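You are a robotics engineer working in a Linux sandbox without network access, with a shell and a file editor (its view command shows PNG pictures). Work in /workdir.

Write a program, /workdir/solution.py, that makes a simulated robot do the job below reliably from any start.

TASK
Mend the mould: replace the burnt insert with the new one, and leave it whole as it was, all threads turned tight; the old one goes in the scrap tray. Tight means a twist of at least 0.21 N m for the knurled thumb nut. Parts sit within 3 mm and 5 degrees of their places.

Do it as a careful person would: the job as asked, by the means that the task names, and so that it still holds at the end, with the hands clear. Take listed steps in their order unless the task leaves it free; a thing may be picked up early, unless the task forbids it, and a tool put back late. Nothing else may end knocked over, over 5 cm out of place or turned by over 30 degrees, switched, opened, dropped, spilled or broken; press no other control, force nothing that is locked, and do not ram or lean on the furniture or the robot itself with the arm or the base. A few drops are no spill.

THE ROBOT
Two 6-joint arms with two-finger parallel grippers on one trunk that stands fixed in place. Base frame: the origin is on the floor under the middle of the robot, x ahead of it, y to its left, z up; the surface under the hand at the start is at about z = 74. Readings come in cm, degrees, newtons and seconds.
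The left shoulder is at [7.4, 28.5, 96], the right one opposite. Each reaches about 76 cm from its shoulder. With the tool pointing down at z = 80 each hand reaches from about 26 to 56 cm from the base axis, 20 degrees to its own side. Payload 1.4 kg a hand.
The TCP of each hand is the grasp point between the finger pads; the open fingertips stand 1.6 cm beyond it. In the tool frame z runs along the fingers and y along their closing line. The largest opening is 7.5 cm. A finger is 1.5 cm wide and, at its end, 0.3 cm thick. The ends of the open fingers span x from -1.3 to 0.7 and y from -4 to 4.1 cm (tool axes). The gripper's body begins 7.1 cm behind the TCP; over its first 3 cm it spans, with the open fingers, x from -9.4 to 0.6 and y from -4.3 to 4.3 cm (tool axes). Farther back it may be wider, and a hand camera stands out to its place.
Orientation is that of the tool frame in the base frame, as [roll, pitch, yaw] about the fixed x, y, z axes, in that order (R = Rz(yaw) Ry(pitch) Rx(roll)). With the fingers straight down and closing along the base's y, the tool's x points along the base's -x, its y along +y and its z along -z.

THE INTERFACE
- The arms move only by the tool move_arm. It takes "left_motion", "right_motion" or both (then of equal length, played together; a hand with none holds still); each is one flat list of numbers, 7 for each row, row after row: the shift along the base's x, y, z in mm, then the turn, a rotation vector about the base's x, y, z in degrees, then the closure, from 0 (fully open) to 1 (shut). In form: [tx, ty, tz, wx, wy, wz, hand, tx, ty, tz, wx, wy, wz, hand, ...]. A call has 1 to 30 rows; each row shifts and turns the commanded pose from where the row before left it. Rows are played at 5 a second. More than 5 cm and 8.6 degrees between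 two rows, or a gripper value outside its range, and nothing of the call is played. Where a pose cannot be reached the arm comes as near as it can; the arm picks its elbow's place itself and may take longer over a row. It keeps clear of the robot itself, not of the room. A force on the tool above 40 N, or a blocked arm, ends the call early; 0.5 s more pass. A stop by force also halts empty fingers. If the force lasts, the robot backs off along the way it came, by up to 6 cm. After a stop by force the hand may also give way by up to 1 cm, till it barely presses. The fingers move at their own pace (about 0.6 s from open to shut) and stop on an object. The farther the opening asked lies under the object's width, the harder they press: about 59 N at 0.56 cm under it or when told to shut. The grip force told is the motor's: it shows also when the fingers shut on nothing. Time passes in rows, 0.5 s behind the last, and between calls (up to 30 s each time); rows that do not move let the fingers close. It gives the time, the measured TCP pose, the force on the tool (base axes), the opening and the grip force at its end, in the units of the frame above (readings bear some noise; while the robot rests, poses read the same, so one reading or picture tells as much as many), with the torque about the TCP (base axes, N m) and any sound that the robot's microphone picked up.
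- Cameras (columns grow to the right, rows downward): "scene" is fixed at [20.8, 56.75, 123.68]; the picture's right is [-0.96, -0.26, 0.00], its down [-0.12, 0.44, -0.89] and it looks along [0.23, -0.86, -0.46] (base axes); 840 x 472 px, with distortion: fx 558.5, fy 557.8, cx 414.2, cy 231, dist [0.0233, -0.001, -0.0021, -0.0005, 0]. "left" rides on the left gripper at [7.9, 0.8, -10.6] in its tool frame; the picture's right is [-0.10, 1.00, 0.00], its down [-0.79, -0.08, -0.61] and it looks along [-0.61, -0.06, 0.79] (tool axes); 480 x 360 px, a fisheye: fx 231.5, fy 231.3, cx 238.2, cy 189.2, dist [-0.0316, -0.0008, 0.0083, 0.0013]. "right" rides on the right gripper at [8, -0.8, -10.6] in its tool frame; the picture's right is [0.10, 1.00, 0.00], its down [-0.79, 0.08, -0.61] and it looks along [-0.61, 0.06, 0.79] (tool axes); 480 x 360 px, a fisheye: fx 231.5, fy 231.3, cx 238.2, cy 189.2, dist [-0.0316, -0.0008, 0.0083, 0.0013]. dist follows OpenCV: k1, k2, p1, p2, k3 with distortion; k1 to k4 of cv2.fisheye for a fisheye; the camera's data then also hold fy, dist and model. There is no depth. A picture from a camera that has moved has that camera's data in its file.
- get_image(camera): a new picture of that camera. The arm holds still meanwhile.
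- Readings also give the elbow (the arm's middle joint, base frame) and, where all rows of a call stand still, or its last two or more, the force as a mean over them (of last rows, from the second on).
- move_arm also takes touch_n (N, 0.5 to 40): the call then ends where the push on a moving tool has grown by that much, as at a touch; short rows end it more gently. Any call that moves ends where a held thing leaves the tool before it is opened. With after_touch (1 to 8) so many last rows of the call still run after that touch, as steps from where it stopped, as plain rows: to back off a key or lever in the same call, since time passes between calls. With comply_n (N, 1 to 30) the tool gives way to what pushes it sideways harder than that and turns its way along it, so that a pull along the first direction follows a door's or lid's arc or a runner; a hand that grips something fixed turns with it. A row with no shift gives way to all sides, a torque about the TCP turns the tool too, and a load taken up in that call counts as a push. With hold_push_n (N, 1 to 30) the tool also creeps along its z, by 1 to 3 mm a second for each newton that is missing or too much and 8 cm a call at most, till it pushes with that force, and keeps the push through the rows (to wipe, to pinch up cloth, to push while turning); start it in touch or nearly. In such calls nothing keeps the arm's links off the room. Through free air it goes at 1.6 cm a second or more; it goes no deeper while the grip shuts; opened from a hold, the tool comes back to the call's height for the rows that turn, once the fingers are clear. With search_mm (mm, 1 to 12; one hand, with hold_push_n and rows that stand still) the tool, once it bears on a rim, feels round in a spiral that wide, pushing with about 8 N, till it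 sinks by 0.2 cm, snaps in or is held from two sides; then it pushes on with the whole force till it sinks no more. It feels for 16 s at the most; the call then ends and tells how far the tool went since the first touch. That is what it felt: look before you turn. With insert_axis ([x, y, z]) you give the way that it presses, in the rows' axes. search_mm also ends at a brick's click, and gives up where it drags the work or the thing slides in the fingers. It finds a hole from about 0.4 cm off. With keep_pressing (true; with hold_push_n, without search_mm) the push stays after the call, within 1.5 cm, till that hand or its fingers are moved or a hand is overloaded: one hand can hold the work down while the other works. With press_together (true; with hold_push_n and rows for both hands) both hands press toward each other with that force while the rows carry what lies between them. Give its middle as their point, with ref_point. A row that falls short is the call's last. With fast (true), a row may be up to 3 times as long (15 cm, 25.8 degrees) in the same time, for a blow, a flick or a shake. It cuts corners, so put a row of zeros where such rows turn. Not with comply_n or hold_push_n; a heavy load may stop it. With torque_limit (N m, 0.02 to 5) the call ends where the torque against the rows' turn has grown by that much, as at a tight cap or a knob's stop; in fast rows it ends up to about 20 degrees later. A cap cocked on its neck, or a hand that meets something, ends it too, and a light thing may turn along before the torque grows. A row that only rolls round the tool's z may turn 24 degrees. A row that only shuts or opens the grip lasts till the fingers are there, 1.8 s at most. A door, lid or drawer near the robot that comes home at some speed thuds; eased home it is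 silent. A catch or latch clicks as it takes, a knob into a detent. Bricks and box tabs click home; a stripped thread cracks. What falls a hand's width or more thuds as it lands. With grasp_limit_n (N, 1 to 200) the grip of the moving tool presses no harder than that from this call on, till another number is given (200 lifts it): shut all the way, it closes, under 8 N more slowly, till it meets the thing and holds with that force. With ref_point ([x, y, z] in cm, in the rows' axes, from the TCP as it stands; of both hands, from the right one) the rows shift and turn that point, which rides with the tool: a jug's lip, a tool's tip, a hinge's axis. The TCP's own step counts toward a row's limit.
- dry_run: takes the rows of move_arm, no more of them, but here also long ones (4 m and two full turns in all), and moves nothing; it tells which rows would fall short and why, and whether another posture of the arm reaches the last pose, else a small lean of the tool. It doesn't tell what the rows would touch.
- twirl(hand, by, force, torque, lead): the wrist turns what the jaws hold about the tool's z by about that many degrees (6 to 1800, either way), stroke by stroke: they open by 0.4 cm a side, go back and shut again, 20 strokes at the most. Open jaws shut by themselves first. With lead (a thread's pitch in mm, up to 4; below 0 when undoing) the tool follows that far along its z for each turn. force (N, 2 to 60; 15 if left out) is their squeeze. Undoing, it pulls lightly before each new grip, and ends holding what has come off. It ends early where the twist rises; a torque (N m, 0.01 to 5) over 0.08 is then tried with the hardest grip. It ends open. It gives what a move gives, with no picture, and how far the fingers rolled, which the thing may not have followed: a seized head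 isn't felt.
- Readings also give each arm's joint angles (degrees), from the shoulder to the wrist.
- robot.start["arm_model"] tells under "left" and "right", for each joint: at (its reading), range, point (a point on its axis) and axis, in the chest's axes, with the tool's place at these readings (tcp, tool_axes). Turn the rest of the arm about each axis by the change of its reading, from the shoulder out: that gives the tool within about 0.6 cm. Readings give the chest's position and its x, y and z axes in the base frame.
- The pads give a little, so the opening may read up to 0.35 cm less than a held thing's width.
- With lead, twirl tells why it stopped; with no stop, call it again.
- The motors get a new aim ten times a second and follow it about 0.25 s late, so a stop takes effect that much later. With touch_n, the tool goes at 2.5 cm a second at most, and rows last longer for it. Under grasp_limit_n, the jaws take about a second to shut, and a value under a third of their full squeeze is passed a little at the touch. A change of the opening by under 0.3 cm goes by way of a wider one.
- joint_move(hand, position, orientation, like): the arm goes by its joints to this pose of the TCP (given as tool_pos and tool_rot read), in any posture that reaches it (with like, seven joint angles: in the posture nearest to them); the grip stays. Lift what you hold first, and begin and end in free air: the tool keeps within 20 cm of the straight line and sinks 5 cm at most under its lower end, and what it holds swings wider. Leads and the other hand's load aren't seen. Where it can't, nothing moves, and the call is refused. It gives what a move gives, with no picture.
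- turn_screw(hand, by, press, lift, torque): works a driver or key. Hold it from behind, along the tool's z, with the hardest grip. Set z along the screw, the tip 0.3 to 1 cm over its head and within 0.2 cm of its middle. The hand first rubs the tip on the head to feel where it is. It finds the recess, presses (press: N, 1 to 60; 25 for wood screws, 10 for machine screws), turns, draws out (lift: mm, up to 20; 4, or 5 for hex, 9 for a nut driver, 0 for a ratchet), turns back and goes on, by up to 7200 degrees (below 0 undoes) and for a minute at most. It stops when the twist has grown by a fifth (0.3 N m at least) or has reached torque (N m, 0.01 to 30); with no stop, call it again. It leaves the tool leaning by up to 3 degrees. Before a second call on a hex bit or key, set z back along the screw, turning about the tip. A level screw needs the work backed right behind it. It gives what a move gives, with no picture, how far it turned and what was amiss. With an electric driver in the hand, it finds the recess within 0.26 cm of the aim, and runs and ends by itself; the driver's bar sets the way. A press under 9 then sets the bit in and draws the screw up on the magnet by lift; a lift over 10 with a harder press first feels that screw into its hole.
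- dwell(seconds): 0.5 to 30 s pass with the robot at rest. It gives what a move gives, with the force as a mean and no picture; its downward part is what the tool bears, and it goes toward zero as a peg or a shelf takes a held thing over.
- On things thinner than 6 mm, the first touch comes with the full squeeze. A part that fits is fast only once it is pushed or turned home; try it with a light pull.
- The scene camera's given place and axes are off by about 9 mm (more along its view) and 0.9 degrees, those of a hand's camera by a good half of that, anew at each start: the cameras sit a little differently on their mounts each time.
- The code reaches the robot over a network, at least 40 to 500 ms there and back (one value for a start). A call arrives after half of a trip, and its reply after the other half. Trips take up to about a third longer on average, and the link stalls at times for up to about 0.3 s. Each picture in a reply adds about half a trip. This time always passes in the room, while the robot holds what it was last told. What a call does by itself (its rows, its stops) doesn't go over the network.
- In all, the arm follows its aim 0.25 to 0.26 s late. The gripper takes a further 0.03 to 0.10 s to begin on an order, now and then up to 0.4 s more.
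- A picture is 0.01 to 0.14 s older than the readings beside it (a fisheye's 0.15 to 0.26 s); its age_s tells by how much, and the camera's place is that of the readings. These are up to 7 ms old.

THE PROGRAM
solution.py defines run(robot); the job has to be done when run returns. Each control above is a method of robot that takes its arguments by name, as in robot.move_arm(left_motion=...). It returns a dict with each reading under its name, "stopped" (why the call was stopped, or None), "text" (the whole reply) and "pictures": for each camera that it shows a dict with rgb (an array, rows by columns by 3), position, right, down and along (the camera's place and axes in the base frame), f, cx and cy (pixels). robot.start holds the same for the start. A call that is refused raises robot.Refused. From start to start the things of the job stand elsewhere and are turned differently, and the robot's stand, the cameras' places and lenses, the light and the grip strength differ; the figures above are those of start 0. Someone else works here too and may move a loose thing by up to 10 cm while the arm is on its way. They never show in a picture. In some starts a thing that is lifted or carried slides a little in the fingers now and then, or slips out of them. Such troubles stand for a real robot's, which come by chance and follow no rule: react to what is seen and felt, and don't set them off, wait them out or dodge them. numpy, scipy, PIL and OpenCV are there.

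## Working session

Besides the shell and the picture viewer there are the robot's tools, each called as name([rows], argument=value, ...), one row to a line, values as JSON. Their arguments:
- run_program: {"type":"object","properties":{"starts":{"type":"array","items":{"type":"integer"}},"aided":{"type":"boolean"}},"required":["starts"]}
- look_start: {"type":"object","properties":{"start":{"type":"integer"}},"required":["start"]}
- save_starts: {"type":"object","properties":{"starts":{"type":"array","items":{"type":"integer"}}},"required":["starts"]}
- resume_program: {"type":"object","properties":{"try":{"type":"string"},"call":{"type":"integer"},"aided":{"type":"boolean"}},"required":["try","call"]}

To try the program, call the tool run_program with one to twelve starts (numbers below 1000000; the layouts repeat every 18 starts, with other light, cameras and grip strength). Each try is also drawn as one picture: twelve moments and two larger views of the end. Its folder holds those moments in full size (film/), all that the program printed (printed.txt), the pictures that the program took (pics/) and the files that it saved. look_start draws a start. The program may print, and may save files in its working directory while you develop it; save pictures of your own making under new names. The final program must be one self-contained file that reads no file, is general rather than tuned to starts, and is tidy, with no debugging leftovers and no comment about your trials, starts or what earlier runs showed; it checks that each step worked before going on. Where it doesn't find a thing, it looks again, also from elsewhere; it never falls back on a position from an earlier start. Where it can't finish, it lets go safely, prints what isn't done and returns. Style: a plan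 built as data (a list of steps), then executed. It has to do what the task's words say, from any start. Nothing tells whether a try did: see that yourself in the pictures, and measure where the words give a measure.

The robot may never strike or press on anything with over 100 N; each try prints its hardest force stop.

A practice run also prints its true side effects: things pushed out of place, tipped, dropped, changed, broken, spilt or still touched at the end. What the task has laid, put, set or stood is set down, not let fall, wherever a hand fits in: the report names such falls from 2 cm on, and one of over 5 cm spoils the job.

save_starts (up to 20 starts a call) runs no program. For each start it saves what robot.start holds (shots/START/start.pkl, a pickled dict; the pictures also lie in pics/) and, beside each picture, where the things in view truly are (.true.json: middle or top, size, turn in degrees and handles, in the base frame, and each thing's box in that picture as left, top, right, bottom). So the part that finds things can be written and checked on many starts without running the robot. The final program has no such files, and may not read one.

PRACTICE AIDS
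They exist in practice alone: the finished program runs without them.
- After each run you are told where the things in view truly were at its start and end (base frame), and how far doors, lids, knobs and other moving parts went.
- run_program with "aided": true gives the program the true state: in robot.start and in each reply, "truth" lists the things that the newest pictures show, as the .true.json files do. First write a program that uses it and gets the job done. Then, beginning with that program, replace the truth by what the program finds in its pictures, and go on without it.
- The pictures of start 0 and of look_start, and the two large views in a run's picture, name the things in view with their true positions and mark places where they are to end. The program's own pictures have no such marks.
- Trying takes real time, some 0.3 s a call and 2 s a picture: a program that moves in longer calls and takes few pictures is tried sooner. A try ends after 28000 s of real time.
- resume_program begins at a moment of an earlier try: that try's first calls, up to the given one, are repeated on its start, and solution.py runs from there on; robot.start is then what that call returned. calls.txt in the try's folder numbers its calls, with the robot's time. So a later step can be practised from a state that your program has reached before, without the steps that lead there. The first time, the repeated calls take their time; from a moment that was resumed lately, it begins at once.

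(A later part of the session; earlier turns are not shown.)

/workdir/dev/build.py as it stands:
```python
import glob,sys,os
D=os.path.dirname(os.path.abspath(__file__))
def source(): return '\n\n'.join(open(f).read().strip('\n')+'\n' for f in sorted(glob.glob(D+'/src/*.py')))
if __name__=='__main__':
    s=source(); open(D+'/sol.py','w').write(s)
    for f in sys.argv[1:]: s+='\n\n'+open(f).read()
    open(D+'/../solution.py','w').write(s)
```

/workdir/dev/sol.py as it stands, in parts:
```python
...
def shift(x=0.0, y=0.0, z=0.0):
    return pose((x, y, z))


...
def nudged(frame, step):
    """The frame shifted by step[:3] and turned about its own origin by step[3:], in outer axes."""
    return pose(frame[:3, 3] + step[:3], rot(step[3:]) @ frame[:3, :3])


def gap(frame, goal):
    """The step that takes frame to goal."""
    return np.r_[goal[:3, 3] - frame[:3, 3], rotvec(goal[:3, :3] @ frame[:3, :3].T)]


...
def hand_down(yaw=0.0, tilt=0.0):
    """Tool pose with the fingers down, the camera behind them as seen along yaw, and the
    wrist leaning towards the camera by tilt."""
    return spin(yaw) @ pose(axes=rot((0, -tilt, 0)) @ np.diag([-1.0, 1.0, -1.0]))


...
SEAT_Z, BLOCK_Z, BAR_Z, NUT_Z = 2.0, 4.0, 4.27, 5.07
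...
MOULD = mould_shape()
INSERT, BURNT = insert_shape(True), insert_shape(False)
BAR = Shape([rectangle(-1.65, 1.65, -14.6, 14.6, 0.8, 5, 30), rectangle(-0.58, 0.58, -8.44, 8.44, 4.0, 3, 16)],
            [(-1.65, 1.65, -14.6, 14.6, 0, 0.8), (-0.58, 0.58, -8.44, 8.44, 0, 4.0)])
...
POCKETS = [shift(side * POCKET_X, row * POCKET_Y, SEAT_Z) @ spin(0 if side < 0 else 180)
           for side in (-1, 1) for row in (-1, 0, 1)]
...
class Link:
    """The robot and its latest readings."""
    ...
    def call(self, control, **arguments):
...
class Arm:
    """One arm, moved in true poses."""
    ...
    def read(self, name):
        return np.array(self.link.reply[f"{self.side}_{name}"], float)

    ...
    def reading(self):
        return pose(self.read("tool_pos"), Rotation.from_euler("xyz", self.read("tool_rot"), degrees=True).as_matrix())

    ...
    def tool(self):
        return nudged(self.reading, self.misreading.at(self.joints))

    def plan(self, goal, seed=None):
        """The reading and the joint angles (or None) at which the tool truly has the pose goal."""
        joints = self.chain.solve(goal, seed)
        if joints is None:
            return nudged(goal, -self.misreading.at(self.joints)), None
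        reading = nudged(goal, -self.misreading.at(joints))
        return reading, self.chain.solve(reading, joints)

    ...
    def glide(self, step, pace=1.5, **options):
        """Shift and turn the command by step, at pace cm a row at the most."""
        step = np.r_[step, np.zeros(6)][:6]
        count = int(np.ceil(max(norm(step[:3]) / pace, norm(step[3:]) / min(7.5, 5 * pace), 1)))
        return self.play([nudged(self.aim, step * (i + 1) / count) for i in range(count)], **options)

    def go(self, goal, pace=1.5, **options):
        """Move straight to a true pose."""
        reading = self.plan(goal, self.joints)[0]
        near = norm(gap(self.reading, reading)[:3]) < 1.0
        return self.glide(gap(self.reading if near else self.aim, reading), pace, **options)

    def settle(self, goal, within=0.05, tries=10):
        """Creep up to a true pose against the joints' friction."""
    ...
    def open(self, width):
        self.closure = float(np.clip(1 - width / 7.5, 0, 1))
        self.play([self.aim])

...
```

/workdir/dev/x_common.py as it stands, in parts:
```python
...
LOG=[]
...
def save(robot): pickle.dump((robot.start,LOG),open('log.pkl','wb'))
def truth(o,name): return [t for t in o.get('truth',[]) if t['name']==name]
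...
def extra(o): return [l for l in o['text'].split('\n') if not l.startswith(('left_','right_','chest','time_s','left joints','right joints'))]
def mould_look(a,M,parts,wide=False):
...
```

View /tmp/s.png

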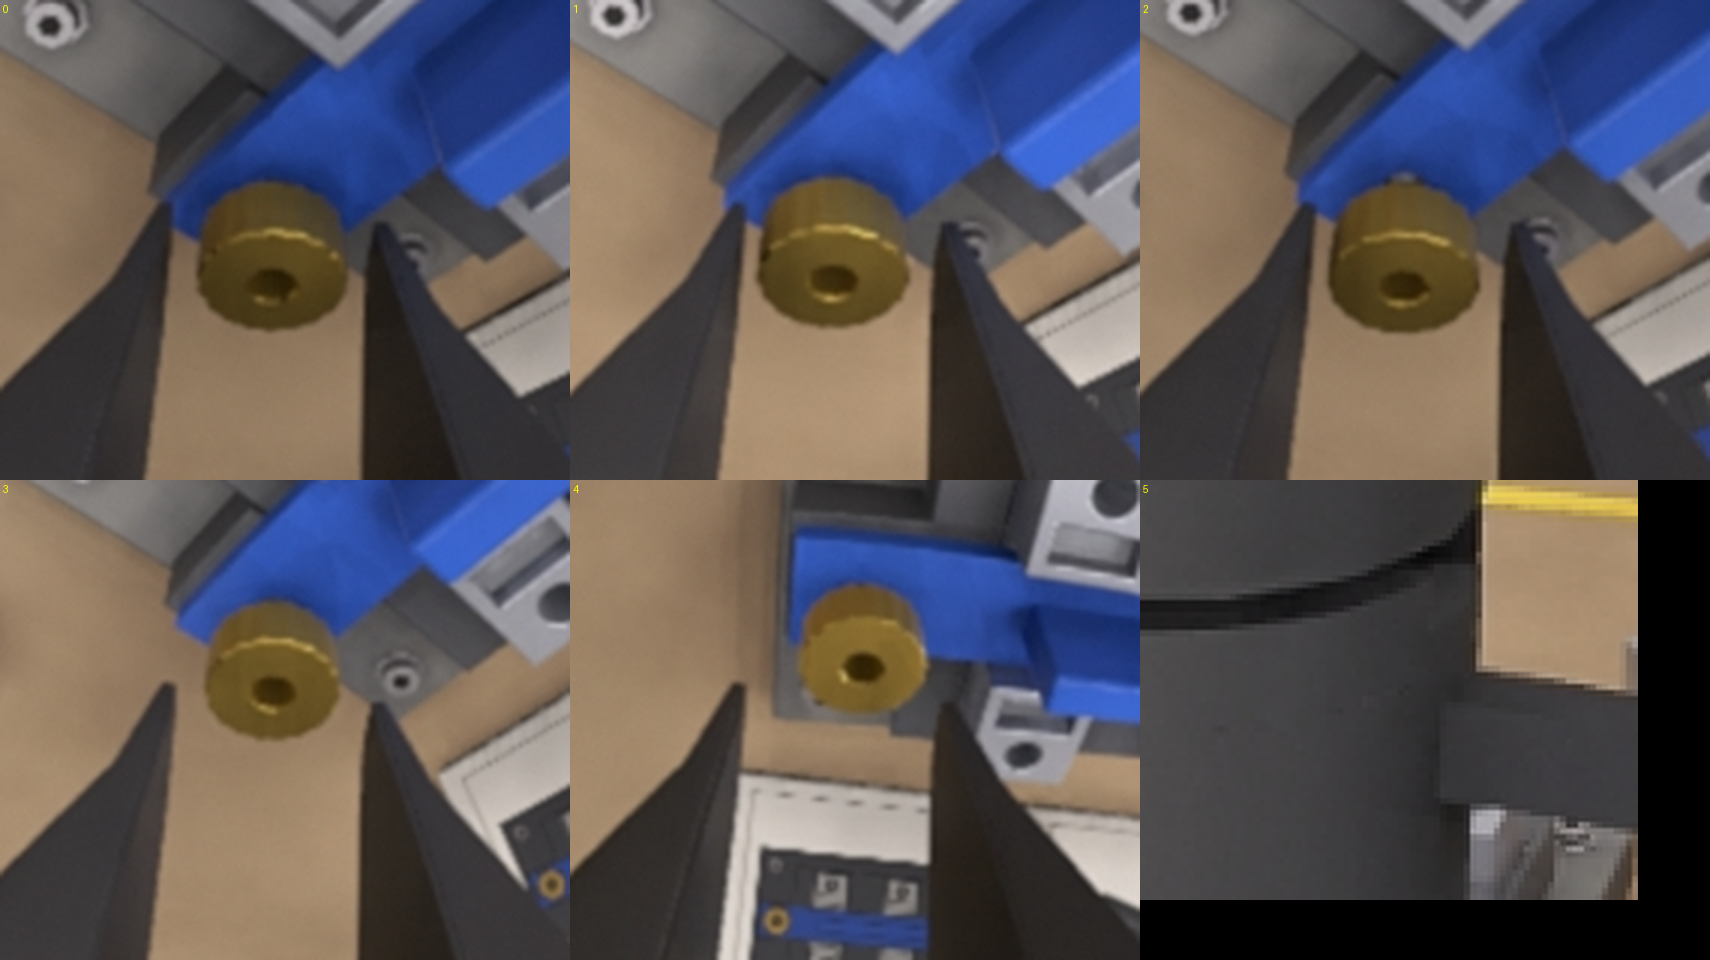

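```bash
cd /workdir/dev
cat >> x_common.py <<'EOF'
def rows_call(a,items,**k):
    rows=[]
    for aim,w in items:
        step=gap(a.aim,aim); a.closure=float(np.clip(1-w/7.5,0,1)); rows+=[*(step[:3]*10),*step[3:],a.closure]; a.aim=aim
    o=a.link.call('move_arm',**{a.side+'_motion':[float(x) for x in rows]},**k)
    if o['stopped']: a.aim=a.reading
    return o
def nutinfo(o,y): return [(t['centre'],t['yaw'],t['tilt']) for t in truth(o,'knurled thumb nut') if abs(t['centre'][1]-y)<10]
class Proxy:
    def __init__(s,r,start): s.r=r; s.start=start; s.Refused=r.Refused
    def __getattr__(s,n): return getattr(s.r,n)
EOF
cat > x3.py <<'EOF'
def run(robot):
    st,log=pickle.load(open('/workdir/runs/005_start0/log.pkl','rb'))
    robot=Proxy(robot,st)
    L=Link(robot); a=Arm(L,'right')
    a.mount,a.misreading.seen,a.misreading.weights,a.aim=pickle.load(open('/workdir/runs/005_start0/state.pkl','rb')); a.open(3.9)
    M=shift(47.5,-17,74)
    parts=[(MOULD,M),(BAR,M@shift(z=BAR_Z))]+[(BURNT if i==1 else INSERT,M@p) for i,p in enumerate(POCKETS)]
    N=M@shift(0,-12.8,7.18); ny=N[1,3]
    G=lambda yaw,dz:N@shift(z=dz-.65)@hand_down(yaw,12)@shift(.15,0,-.85)
    try:
      for yaw,dz in((0,.77),(0,.77)):
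        g=G(yaw,dz); a.go(g); a.settle(g,.06,4); mould_look(a,M,parts)
      a.open(2.3)
      for yaw,dz in((0,2.2),(0,4.5),(80,4.5),(80,2.0),(80,2.0)):
        g=G(yaw,dz); a.go(g); a.settle(g,.06,4); mould_look(a,M,parts); print(nutinfo(LOG[-1][2],ny))
      Y=80; z=.77
      g=G(Y,2.0); a.settle(g,.04)
      for i in range(8):
        a.glide([0,0,-.25]); print('down',a.tool[2,3]-G(Y,0)[2,3],a.read('contact_force'),nutinfo(L.reply,ny))
      for k in range(20):
        ys=np.linspace(Y,-Y,13)
        press=.5 if k<3 else 0
        A=[a.plan(G(y,max(0,z-(Y-y)/360*.125)))[0] for y in ys]
        if k: rows_call(a,[(A[0],3.9),(A[0],2.3)])
        o=rows_call(a,[(shift(z=-press)@x,2.3) for x in A[1:]],fast=True,torque_limit=.12); z=max(0,z-2*Y/360*.125)
        r0=a.reading; print(k,o['time_s'],gap(A[-1],r0),'F',a.read('contact_force'),a.read('wrist_torque')[2],a.width,a.read('grip_force'),nutinfo(o,ny),o['stopped'],extra(o))
        if o['stopped']:
            for i in range(8):
                o=rows_call(a,[(nudged(a.aim,np.array([0,0,0,0,0,-2.])),2.3)]); print('  tight',gap(a.aim,a.reading)[5].round(2),a.read('wrist_torque')[2],nutinfo(o,ny),extra(o))
            a.open(3.9); break
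        if k<4:
            o=rows_call(a,[(shift(z=1.0)@A[-1],2.3)]); print('    rise',round(a.reading[2,3]-r0[2,3],2),a.read('contact_force'),nutinfo(o,ny))
        o=rows_call(a,[(A[-1],2.3),(A[-1],3.9)]+[(x,3.9) for x in A[-2::-1]],fast=True)
      mould_look(a,M,parts)
      a.glide([0,0,4.5],.5); mould_look(a,M,parts)
    finally: save(robot)
EOF
python3 build.py x_common.py x3.py; tail -4 ../runs/005_start0/calls.txt
```

```text
126 253.8 s get_image
127 256.1 s move_arm
128 256.1 s get_image
129 256.3 s get_image
```

resume_program(try="005_start0", call=128, aided=true)

```text
start 0: the program ran to its end; ended at 450 s after 106 calls; force stops 0; side effects: none; picture: runs/006_start0/film.png
truly, at the start (base frame, cm): insert middle [44.4, -9.5, 78.0], turned -90.0 degrees; insert middle [39.8, -40.1, 76.0], turned 35.0 degrees; insert middle [44.4, -24.5, 78.0], turned -90.0 degrees; insert middle [50.6, -9.5, 78.0], turned 90.0 degrees; insert middle [50.6, -17.0, 78.0], turned 90.0 degrees; insert middle [50.6, -24.5, 78.0], turned 90.0 degrees; clamp bar middle [47.5, -17.0, 80.3], turned -90.0 degrees; knurled thumb nut middle [47.5, -4.2, 80.1], turned -90.0 degrees; knurled thumb nut middle [47.5, -29.8, 80.1], turned -90.0 degrees; burnt insert middle [44.4, -17.0, 78.0], turned -90.0 degrees; mould scrap top [39.9, 7.4, 74.4], turned -72.0 degrees; jaw pad middle [25.5, 8.0, 75.7], turned -87.0 degrees; scrap tray middle [39.9, 7.4, 75.5], turned -72.0 degrees
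truly, at the end (base frame, cm): insert middle [44.4, -9.5, 78.0], turned -90.0 degrees; insert middle [39.8, -40.1, 76.0], turned 35.0 degrees; insert middle [44.4, -24.5, 78.0], turned -90.0 degrees; insert middle [50.6, -9.5, 78.0], turned 90.0 degrees; insert middle [50.6, -17.0, 78.0], turned 90.0 degrees; insert middle [50.6, -24.5, 78.0], turned 90.0 degrees; clamp bar middle [47.5, -17.0, 80.3], turned -90.0 degrees; knurled thumb nut middle [47.5, -4.2, 80.1], turned -90.0 degrees; knurled thumb nut middle [47.2, -34.9, 75.0], turned 125.0 degrees; burnt insert middle [44.4, -17.0, 78.0], turned -90.0 degrees; mould scrap top [39.9, 7.4, 74.4], turned -72.0 degrees; leaflet middle [70.6, -13.6, 87.3], turned -94.0 degrees; jaw pad middle [25.5, 8.0, 75.7], turned -87.0 degrees; scrap tray middle [39.9, 7.4, 75.5], turned -72.0 degrees; lock pin middle [34.0, 63.1, 75.6], turned -90.0 degrees; black-tipped post strap middle [45.3, -70.5, 75.9], turned 0.0 degrees
 0)] None []
    rise 0.76 [ 2.8 -0.2 -1. ] [([47.2, -34.9, 75.0], 125.0, 0)]
2 308.6 [ 0.15 -0.07 -0.38  0.39 -0.74  0.09] F [-2.9  0.4 -0.8] 0.04 2.33 0.0 [([47.2, -34.9, 75.0], 125.0, 0)] None []
    rise 0.71 [ 0.7  0.5 -0.4] [([47.2, -34.9, 75.0], 125.0, 0)]
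3 317.2 [ 0.27  0.09  0.16  0.49 -0.73  0.19] F [-1.3  0.1  0.7] 0.04 2.33 0.1 [([47.2, -34.9, 75.0], 125.0, 0)] None []
    rise 0.33 [ 2.2  0.4 -0.7] [([47.2, -34.9, 75.0], 125.0, 0)]
4 325.9 [ 0.08 -0.19  0.12  0.27 -0.66  0.07] F [-0.2  0.7 -1.2] 0.03 2.35 0.1 [([47.2, -34.9, 75.0], 125.0, 0)] None []
5 333.7 [ 0.15 -0.07  0.13  0.37 -0.65  0.17] F [ 1.9  0.1 -0.3] 0.06 2.35 0.0 [([47.2, -34.9, 75.0], 125.0, 0)] None []
6 341.5 [ 0.1  -0.02  0.08  0.46 -0.53  0.16] F [-1.9  0.  -0.1] 0.07 2.33 0.1 [([47.2, -34.9, 75.0], 125.0, 0)] None []
7 349.3 [ 0.11  0.08  0.05  0.23 -0.37  0.02] F [-4.   0.2 -0.3] 0.06 2.35 0.0 [([47.2, -34.9, 75.0], 125.0, 0)] None []
8 357.2 [ 0.11 -0.07 -0.01  0.37 -0.65  0.07] F [ 0.5  0.8 -0.4] 0.02 2.37 0.0 [([47.2, -34.9, 75.0], 125.0, 0)] None []
9 365.0 [ 0.16  0.02  0.07  0.39 -0.74  0.09] F [-2.8  0.4  0.2] 0.0 2.36 0.0 [([47.2, -34.9, 75.0], 125.0, 0)] None []
10 372.8 [-0.02 -0.15 -0.01  0.33 -0.35  0.12] F [-1.2 -0.5  0. ] 0.05 2.37 0.1 [([47.2, -34.9, 75.0], 125.0, 0)] None []
11 380.6 [ 0.06 -0.14  0.06  0.36 -0.55  0.16] F [-0.4  0.1 -0.1] 0.0 2.34 0.1 [([47.2, -34.9, 75.0], 125.0, 0)] None []
12 388.4 [ 0.11  0.01  0.07  0.46 -0.53 -0.04] F [ 0.9  0.  -0.2] 0.02 2.37 0.0 [([47.2, -34.9, 75.0], 125.0, 0)] None []
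13 396.2 [ 0.11 -0.16  0.05  0.54 -0.42  0.04] F [-1.1  0.4 -0.6] 0.04 2.37 0.0 [([47.2, -34.9, 75.0], 125.0, 0)] None []
14 404.1 [ 0.16 -0.1   0.16  0.44 -0.43  0.04] F [0.5 0.2 0.5] 0.04 2.36 0.0 [([47.2, -34.9, 75.0], 125.0, 0)] None []
15 411.9 [ 0.2  -0.16  0.17  0.36 -0.55  0.16] F [ 2.3 -0.2  0.5] 0.03 2.34 0.0 [([47.2, -34.9, 75.0], 125.0, 0)] None []
16 419.7 [ 0.04 -0.12  0.1   0.44 -0.43  0.24] F [-0.3  0.2  1.1] 0.04 2.35 0.0 [([47.2, -34.9, 75.0], 125.0, 0)] None []
17 427.7 [ 0.13 -0.11  0.08  0.44 -0.43  0.34] F [-2.8 -0.2 -0.3] 0.05 2.33 0.1 [([47.2, -34.9, 75.0], 125.0, 0)] None []
18 435.5 [ 0.17 -0.04  0.07  0.23 -0.37  0.32] F [-2.2  0.  -0.2] 0.04 2.32 0.1 [([47.2, -34.9, 75.0], 125.0, 0)] None []
19 443.3 [ 0.16 -0.14  0.02  0.56 -0.51  0.16] F [-1.2  1.1  0.3] -0.01 2.38 0.1 [([47.2, -34.9, 75.0], 125.0, 0)] None []
  look 0.91 163 [ 0.02 -0.    0.06 -0.2   0.25 -0.44]
  look 0.83 292 [ 0.04 -0.01 -0.04  0.1   0.18  0.47]
```

```bash
cd /workdir; ls dev dev/src runs; head -c 3000 runs/006_start0/printed.txt
```

```text
dev:
__pycache__
build.py
f1.py
f2.py
f3.py
fing.pkl
k1.pkl
k1.py
k2.py
kin.py
lib0.py
m1.py
m2.py
sheet.py
sol.py
src
vis0.py
x1.py
x2.py
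x3.py
x_common.py

dev/src:
10_geometry.py
20_vision.py
30_shapes.py
40_arm.py

runs:
002_start0
003_start0
003_start1
003_start11
003_start13
003_start2
003_start3
003_start6
003_start7
003_start8
003_start9
004_start0
005_start0
006_start0
  look 0.91 307 [ 0.01  0.02  0.02  0.04 -0.07  0.17]
  look 0.89 312 [-0.01  0.01 -0.01 -0.06 -0.05  0.22]
  look 0.92 365 [-0.    0.01 -0.01  0.01  0.11 -0.08]
[([47.6, -29.8, 82.2], -163.0, 0)]
  look 0.93 388 [-0.02 -0.07  0.04  0.12  0.08 -0.15]
[([47.5, -29.9, 84.8], -163.0, 0)]
  look 0.84 245 [ 0.08 -0.17  0.03  0.05  0.49 -0.26]
[([47.5, -29.9, 84.7], -83.0, 0)]
  look 0.84 191 [-0.03 -0.02 -0.08  0.14  0.1   0.18]
[([47.4, -29.7, 81.9], -83.0, 1)]
  look 0.82 196 [-0.03  0.01 -0.01 -0.01 -0.27 -0.08]
[([47.4, -29.7, 82.1], -83.0, 0)]
down 1.925257986484823 [ 0.8  0.9 -0.7] [([47.4, -29.7, 82.1], -83.0, 1)]
down 1.7941440609852748 [ 0.  -0.4 -0.9] [([47.5, -29.7, 82.0], -83.0, 1)]
down 1.7328560019469705 [ 1.9 -0.4  0.3] [([47.5, -29.7, 81.9], -83.0, 1)]
down 1.701536065664996 [ 1.5 -0.7 -1.3] [([47.7, -29.7, 81.9], -83.0, 1)]
down 1.4812767557888549 [ 0.2  0.  -0.3] [([47.7, -29.7, 81.7], -83.0, 1)]
down 1.310849569647857 [-0.5  0.1  0.3] [([47.7, -29.7, 81.5], -83.0, 1)]
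down 1.0501405928722676 [-2.4 -0.9 -0.9] [([47.6, -29.7, 81.3], -83.0, 1)]
down 0.939035063500711 [0.  0.4 0.7] [([47.7, -29.7, 81.2], -83.0, 1)]
0 291.4 [ 0.34 -0.44  0.34 -0.22 -1.34  0.18] F [ 2.2 -0.5  5.4] -0.01 2.76 45.6 [([47.9, -30.3, 81.2], 117.0, 2)] None []
    rise 0.4 [-1.2 -0.3 -2.1] [([47.3, -30.3, 81.5], 117.0, 0)]
1 300.0 [ 0.16 -0.14 -0.37  0.32 -0.35  0.22] F [-1.6 -0.2  0.1] 0.01 2.33 0.1 [([47.2, -34.9, 75.0], 125.0, 0)] None []
    rise 0.76 [ 2.8 -0.2 -1. ] [([47.2, -34.9, 75.0], 125.0, 0)]
2 308.6 [ 0.15 -0.07 -0.38  0.39 -0.74  0.09] F [-2.9  0.4 -0.8] 0.04 2.33 0.0 [([47.2, -34.9, 75.0], 125.0, 0)] None []
    rise 0.71 [ 0.7  0.5 -0.4] [([47.2, -34.9, 75.0], 125.0, 0)]
3 317.2 [ 0.27  0.09  0.16  0.49 -0.73  0.19] F [-1.3  0.1  0.7] 0.04 2.33 0.1 [([47.2, -34.9, 75.0], 125.0, 0)] None []
    rise 0.33 [ 2.2  0.4 -0.7] [([47.2, -34.9, 75.0], 125.0, 0)]
4 325.9 [ 0.08 -0.19  0.12  0.27 -0.66  0.07] F [-0.2  0.7 -1.2] 0.03 2.35 0.1 [([47.2, -34.9, 75.0], 125.0, 0)] None []
5 333.7 [ 0.15 -0.07  0.13  0.37 -0.65  0.17] F [ 1.9  0.1 -0.3] 0.06 2.35 0.0 [([47.2, -34.9, 75.0], 125.0, 0)] None []
6 341.5 [ 0.1  -0.02  0.08  0.46 -0.53  0.16] F [-1.9  0.  -0.1] 0.07 2.33 0.1 [([47.2, -34.9, 75.0], 125.0, 0)] None []
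7 349.3 [ 0.11  0.08  0.05  0.23 -0.37  0.02] F [-4.   0.2 -0.3] 0.06 2.35 0.0 [([47.2, -34.9, 75.0], 125.0, 0)] None []
8 357.2 [ 0.11 -0.07 -0.01  0.37 -0.65  0.07] F [ 0.5  0.8 -0.4] 0.02 2.37 0.0 [([47.2, -34.9, 75.0], 125.0, 0)] None []
9 365.0 [ 0.16  0.02  0.07  0.39 -0.74  0.09] F [-2.8  0.4  0.2] 0.0 2.36 0.0 [([47.2, -34.9, 75.0], 125.0, 0)] None []
10 372.8 [-0.02 -0.15 -0.01  0.33 -0.35  0.12] F [-1.2 -0.5  0. ] 0.05 2.37 0.1 [([47.2, -34.9, 75.0], 125.0, 0)] None []
11 380.6 [ 0.06 -0.14  0.06  0.36 -0.55  0.16] F [-0.4  0.1 -0.1] 0.0 2.34 0.1 [([47.2, -34.9, 75.0], 125.0, 0)] None []
12 388.4 [ 0.11  0.01  0.07  0.46 -0.53 -0.04] F [ 0.9  0.  -0.2] 0.02 2.37 0.0 [([47.2, -34.9, 75.0], 125.0, 0)] None []
13 396.2 [ 0.11 -0.16 
```

```bash
cd /workdir/dev; cat src/10_geometry.py src/20_vision.py
```

```text
import itertools

import cv2
import numpy as np
from scipy.spatial.transform import Rotation

# ---------------------------------------------------------------- geometry (cm, degrees)

RAD = np.pi / 180
UP = np.array([0.0, 0.0, 1.0])


def rot(vector):
    return Rotation.from_rotvec(vector, degrees=True).as_matrix()


def rotvec(matrix):
    return Rotation.from_matrix(matrix).as_rotvec(degrees=True)


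def pose(place=(0, 0, 0), axes=None):
    result = np.eye(4)
    result[:3, 3] = place
    if axes is not None:
        result[:3, :3] = axes
    return result


def shift(x=0.0, y=0.0, z=0.0):
    return pose((x, y, z))


def spin(degrees):
    return pose(axes=rot((0, 0, degrees)))


def inverse(frame):
    return pose(-frame[:3, :3].T @ frame[:3, 3], frame[:3, :3].T)


def apply(frame, points):
    return np.asarray(points, float) @ frame[:3, :3].T + frame[:3, 3]


def nudged(frame, step):
    """The frame shifted by step[:3] and turned about its own origin by step[3:], in outer axes."""
    return pose(frame[:3, 3] + step[:3], rot(step[3:]) @ frame[:3, :3])


def gap(frame, goal):
    """The step that takes frame to goal."""
    return np.r_[goal[:3, 3] - frame[:3, 3], rotvec(goal[:3, :3] @ frame[:3, :3].T)]


def heading(frame):
    return np.degrees(np.arctan2(frame[1, 0] - frame[0, 1], frame[0, 0] + frame[1, 1]))


def lean(frame):
    return np.degrees(np.arccos(np.clip(frame[2, 2], -1, 1)))


def levelled(frame, z):
    return shift(frame[0, 3], frame[1, 3], z) @ spin(heading(frame))


def wrap(degrees):
    return (degrees + 180) % 360 - 180


def norm(vector):
    return float(np.linalg.norm(vector))


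def grid(*axes):
    return np.array(list(itertools.product(*axes)), float)


def span(half, step):
    count = int(round(half / step))
    return np.arange(-count, count + 1) * step


def hand_down(yaw=0.0, tilt=0.0):
    """Tool pose with the fingers down, the camera behind them as seen along yaw, and the
    wrist leaning towards the camera by tilt."""
    return spin(yaw) @ pose(axes=rot((0, -tilt, 0)) @ np.diag([-1.0, 1.0, -1.0]))
# ---------------------------------------------------------------- pictures and edge fitting


def line(start, end, count, margin=0.1):
    """Edge samples, one row each: a point and the edge's direction."""
    start, end = np.array(start, float), np.array(end, float)
    share = np.linspace(margin, 1 - margin, count)[:, None] if count > 1 else 0.5
    points = np.atleast_2d(start + (end - start) * share)
    return np.c_[points, np.tile((end - start) / norm(end - start), (count, 1))]


def circle(centre, radius, count):
    angle = np.arange(count) * 2 * np.pi / count
    cos, sin, zero = np.cos(angle), np.sin(angle), np.zeros(count)
    return np.c_[np.c_[cos, sin, zero] * radius + centre, -sin, cos, zero]


def rectangle(x0, x1, y0, y1, z, along_x, along_y):
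    corners = [(x0, y0, z), (x1, y0, z), (x1, y1, z), (x0, y1, z)]
    counts = (along_x, along_y) * 2
    return np.vstack([line(corners[i], corners[(i + 1) % 4], counts[i]) for i in range(4)])


def moved(frame, edges):
    return np.c_[apply(frame, edges[:, :3]), edges[:, 3:6] @ frame[:3, :3].T]


def behind(points, eye, boxes):
    """Which points are hidden from the eye by boxes (x0, x1, y0, y1, z0, z1)."""
    boxes = np.array(boxes, float)
    way = eye - points
    way = np.where(np.abs(way) < 1e-9, 1e-9, way)[:, None]
    low = (boxes[None, :, 0::2] + 0.03 - points[:, None]) / way
    high = (boxes[None, :, 1::2] - 0.03 - points[:, None]) / way
    enter, leave = np.minimum(low, high).max(2), np.maximum(low, high).min(2)
    return ((enter < leave) & (leave > 0) & (enter < 1)).any(1)


class View:
    """One picture with its lens, its place in the world and the pixels that show the room."""

    def __init__(self, picture):
        self.rgb = np.asarray(picture["rgb"]).astype(np.float32)
        u, _, vt = np.linalg.svd(np.c_[picture["right"], picture["down"], picture["along"]])
        self.eye = pose(picture["position"], u @ vt)
        self.focal = np.array([picture["f"], picture.get("fy", picture["f"])], float)
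        self.centre = np.array([picture["cx"], picture["cy"]], float)
        self.lens = np.r_[picture.get("dist", []), np.zeros(5)][:5]
        self.fisheye = picture.get("model") == "fisheye"
        height, width = self.rgb.shape[:2]
        self.free = np.zeros((height, width), np.uint8)
        self.free[3:-3, 3:-3] = 1
        if self.fisheye:
            rows, columns = np.mgrid[:height, :width]
            radius = np.hypot(columns - self.centre[0], rows - self.centre[1])
            black = (self.rgb.max(2) < 6) & (radius > 0.85 * self.focal[0])
            rim = np.percentile(radius[black], 2) if black.sum() > 2000 else radius.max()
            self.free[radius > rim - 6] = 0
        self.slopes = {}

    def project(self, points):
        """Pixels of points given in the camera's axes."""
        x, y, z = np.moveaxis(points, -1, 0)
        k = self.lens
        if self.fisheye:
            radius = np.hypot(x, y) + 1e-9
            angle = np.arctan2(radius, z)
            a2 = np.minimum(angle * angle, 2.0)
            scale = angle * (1 + a2 * (k[0] + a2 * (k[1] + a2 * (k[2] + a2 * k[3])))) / radius
            flat = x * scale, y * scale
        else:
            x, y = x / np.maximum(z, 1e-3), y / np.maximum(z, 1e-3)
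            r2 = np.minimum(x * x + y * y, 2.0)
            scale = 1 + r2 * (k[0] + r2 * (k[1] + r2 * k[4]))
            flat = (x * scale + 2 * k[2] * x * y + k[3] * (r2 + 2 * x * x),
                    y * scale + k[2] * (r2 + 2 * y * y) + 2 * k[3] * x * y)
        return np.stack(flat, -1) * self.focal + self.centre

    def pixels(self, points):
        return self.project(apply(inverse(self.eye), points))

    def trace(self, edges):
        """Pixels and unit normals of edge samples given in the world."""
        at = self.pixels(edges[..., :3])
        along = self.pixels(edges[..., :3] + 0.01 * edges[..., 3:6]) - at
        along /= np.linalg.norm(along, axis=-1, keepdims=True) + 1e-12
        return at, np.stack([along[..., 1], -along[..., 0]], -1)

    def lookup(self, image, at):
        limit = np.array(image.shape[1::-1]) - 1
        whole = np.clip(np.round(at), 0, limit).astype(int)
        return image[whole[..., 1], whole[..., 0]]

    def shows(self, at):
        return self.lookup(self.free, at) > 0

    def hide(self, points, margin=2):
        """Take the outline of a convex body, given by world points, out of the free pixels."""
        hull = cv2.convexHull(np.clip(self.pixels(points), -2000, 2000).astype(np.int32))
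        cv2.fillConvexPoly(self.free, hull, 0)
        cv2.polylines(self.free, [hull], True, 0, 2 * margin + 1)

    def slope(self, blur):
        if blur not in self.slopes:
            soft = cv2.GaussianBlur(np.sqrt(self.rgb + 16) * 20, (0, 0), blur)
            self.slopes[blur] = [cv2.Sobel(soft, -1, *order) * blur / 8 for order in ((1, 0), (0, 1))]
        return self.slopes[blur]

    def support(self, edges, blur, signed=False):
        """How well whole sets of edge samples (sets x samples x 6) lie on edges of the picture."""
        scores = []
        for part in np.array_split(edges, 1 + edges[..., 0].size // 200000):
            at, normal = self.trace(part)
            dx, dy = (self.lookup(image, at) for image in self.slope(blur))
            across = dx * normal[..., :1] + dy * normal[..., 1:]
            if signed:
                value = np.tanh(across.mean(-1) / 25)
            else:
                along = dx * normal[..., 1:] - dy * normal[..., :1]
                excess = np.linalg.norm(across, axis=-1) - np.linalg.norm(along, axis=-1)
                value = np.tanh(np.maximum(excess, 0) / 20)
            seen = self.shows(at)
            scores.append((value * seen).sum(-1) / (seen.sum(-1) + 0.15 * seen.shape[-1]))
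        return np.concatenate(scores)

    def nearest_edges(self, at, normal, reach, signed=False):
        """Distance along each normal to the picture's edge there, and that edge's strength."""
        steps = np.arange(-reach - 1, reach + 1.01, 0.5)
        along = np.c_[-normal[:, 1], normal[:, 0]]
        profile = 0
        for side in (-1, 0, 1):
            spots = (at[:, None] + steps[None, :, None] * normal[:, None] + side * along[:, None])
            profile = profile + cv2.remap(self.rgb, spots.astype(np.float32), None, cv2.INTER_CUBIC) / 3
        change = profile[:, 2:] - profile[:, :-2]
        change = change.mean(2) * 1.7 if signed else np.linalg.norm(change, axis=2)
        inner = change[:, 1:-1]
        peaks = (inner >= change[:, 2:]) & (inner > change[:, :-2]) & (inner > 0)
        merit = np.sqrt(np.abs(inner)) * peaks * np.exp(-(steps[2:-2] / reach) ** 2)
        best, rows = merit.argmax(1) + 1, np.arange(len(at))
        before, peak, after = (change[rows, best + k] for k in (-1, 0, 1))
        offset = steps[1:-1][best] + 0.25 * (before - after) / np.minimum(before - 2 * peak + after, -1e-6)
        return offset, peak * (merit.max(1) > 0)


class Fit:
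    """A pose found in pictures: share is the part of the visible edge samples that agree with it."""

    def __init__(self, frame, share=0.0, count=0, spread=None):
        self.pose, self.share, self.count = frame, share, count
        self.spread = np.eye(6) * 1e4 if spread is None else spread


def fit_edges(sights, start, prior, sigma, reaches=(4, 3, 2, 1.5), signed=False):
    """Pose of a body that lays its edges on those of the pictures.

    sights lists (view, function of the body's pose that gives the visible edge samples in
    body axes); prior and sigma say where the pose is expected and how surely.
    """
    frame, stiff = start, np.diag(1 / np.array(sigma, float) ** 2)
    for reach in reaches:
        matches, visible = [], 0
        for view, edges_of in sights:
            edges = edges_of(frame)
            at, normal = view.trace(moved(frame, edges))
            seen = view.shows(at)
            if seen.any():
                offset, strength = view.nearest_edges(at[seen], normal[seen], reach, signed)
                found = strength > 6
                goal = at[seen] + offset[:, None] * normal[seen]
                matches.append((view, edges[seen][found, :3], goal[found], normal[seen][found]))
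                visible += seen.sum()
        if sum(len(match[1]) for match in matches) < 8:
            return Fit(start)

        def misses(trial):
            return np.concatenate([((view.pixels(apply(trial, points)) - goal) * normal).sum(1)
                                   for view, points, goal, normal in matches])

        for _ in range(3):
            miss = misses(frame)
            slopes = np.array([(misses(nudged(frame, step)) - miss) / 1e-3 for step in np.eye(6) * 1e-3]).T
            weight = 1 / (1 + (miss / (0.3 * reach)) ** 2) / 0.6 ** 2
            information = slopes.T @ (slopes * weight[:, None]) + stiff
            pull = stiff @ gap(frame, prior) - slopes.T @ (miss * weight)
            frame = nudged(frame, np.linalg.solve(information, pull))
    count = int((np.abs(misses(frame)) < 0.8).sum())
    return Fit(frame, count / visible, count, np.linalg.inv(information))


def best_poses(view, edges, poses, blur, keep, signed=False):
    """The few poses under which the edge samples get most support, unlike one another."""
    poses = np.asarray(poses)
    axes = np.swapaxes(poses[:, :3, :3], 1, 2)
    placed = np.concatenate([edges[:, :3] @ axes + poses[:, None, :3, 3], edges[:, 3:6] @ axes], -1)
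    order = np.argsort(-view.support(placed, blur, signed))[:60 * keep]
    chosen = []
    for index in order:
        at = view.pixels(placed[index, :, :3])
        if all(np.linalg.norm(at - other, axis=1).mean() > 2.5 * blur for other, _ in chosen):
            chosen.append((at, poses[index]))
        if len(chosen) == keep:
            break
    return [frame for _, frame in chosen]


def varied(frame, steps):
    """The frame nudged by each of many steps."""
    poses = np.tile(frame, (len(steps), 1, 1))
    poses[:, :3, :3] = rot(steps[:, 3:]) @ frame[:3, :3]
    poses[:, :3, 3] += steps[:, :3]
    return poses
```

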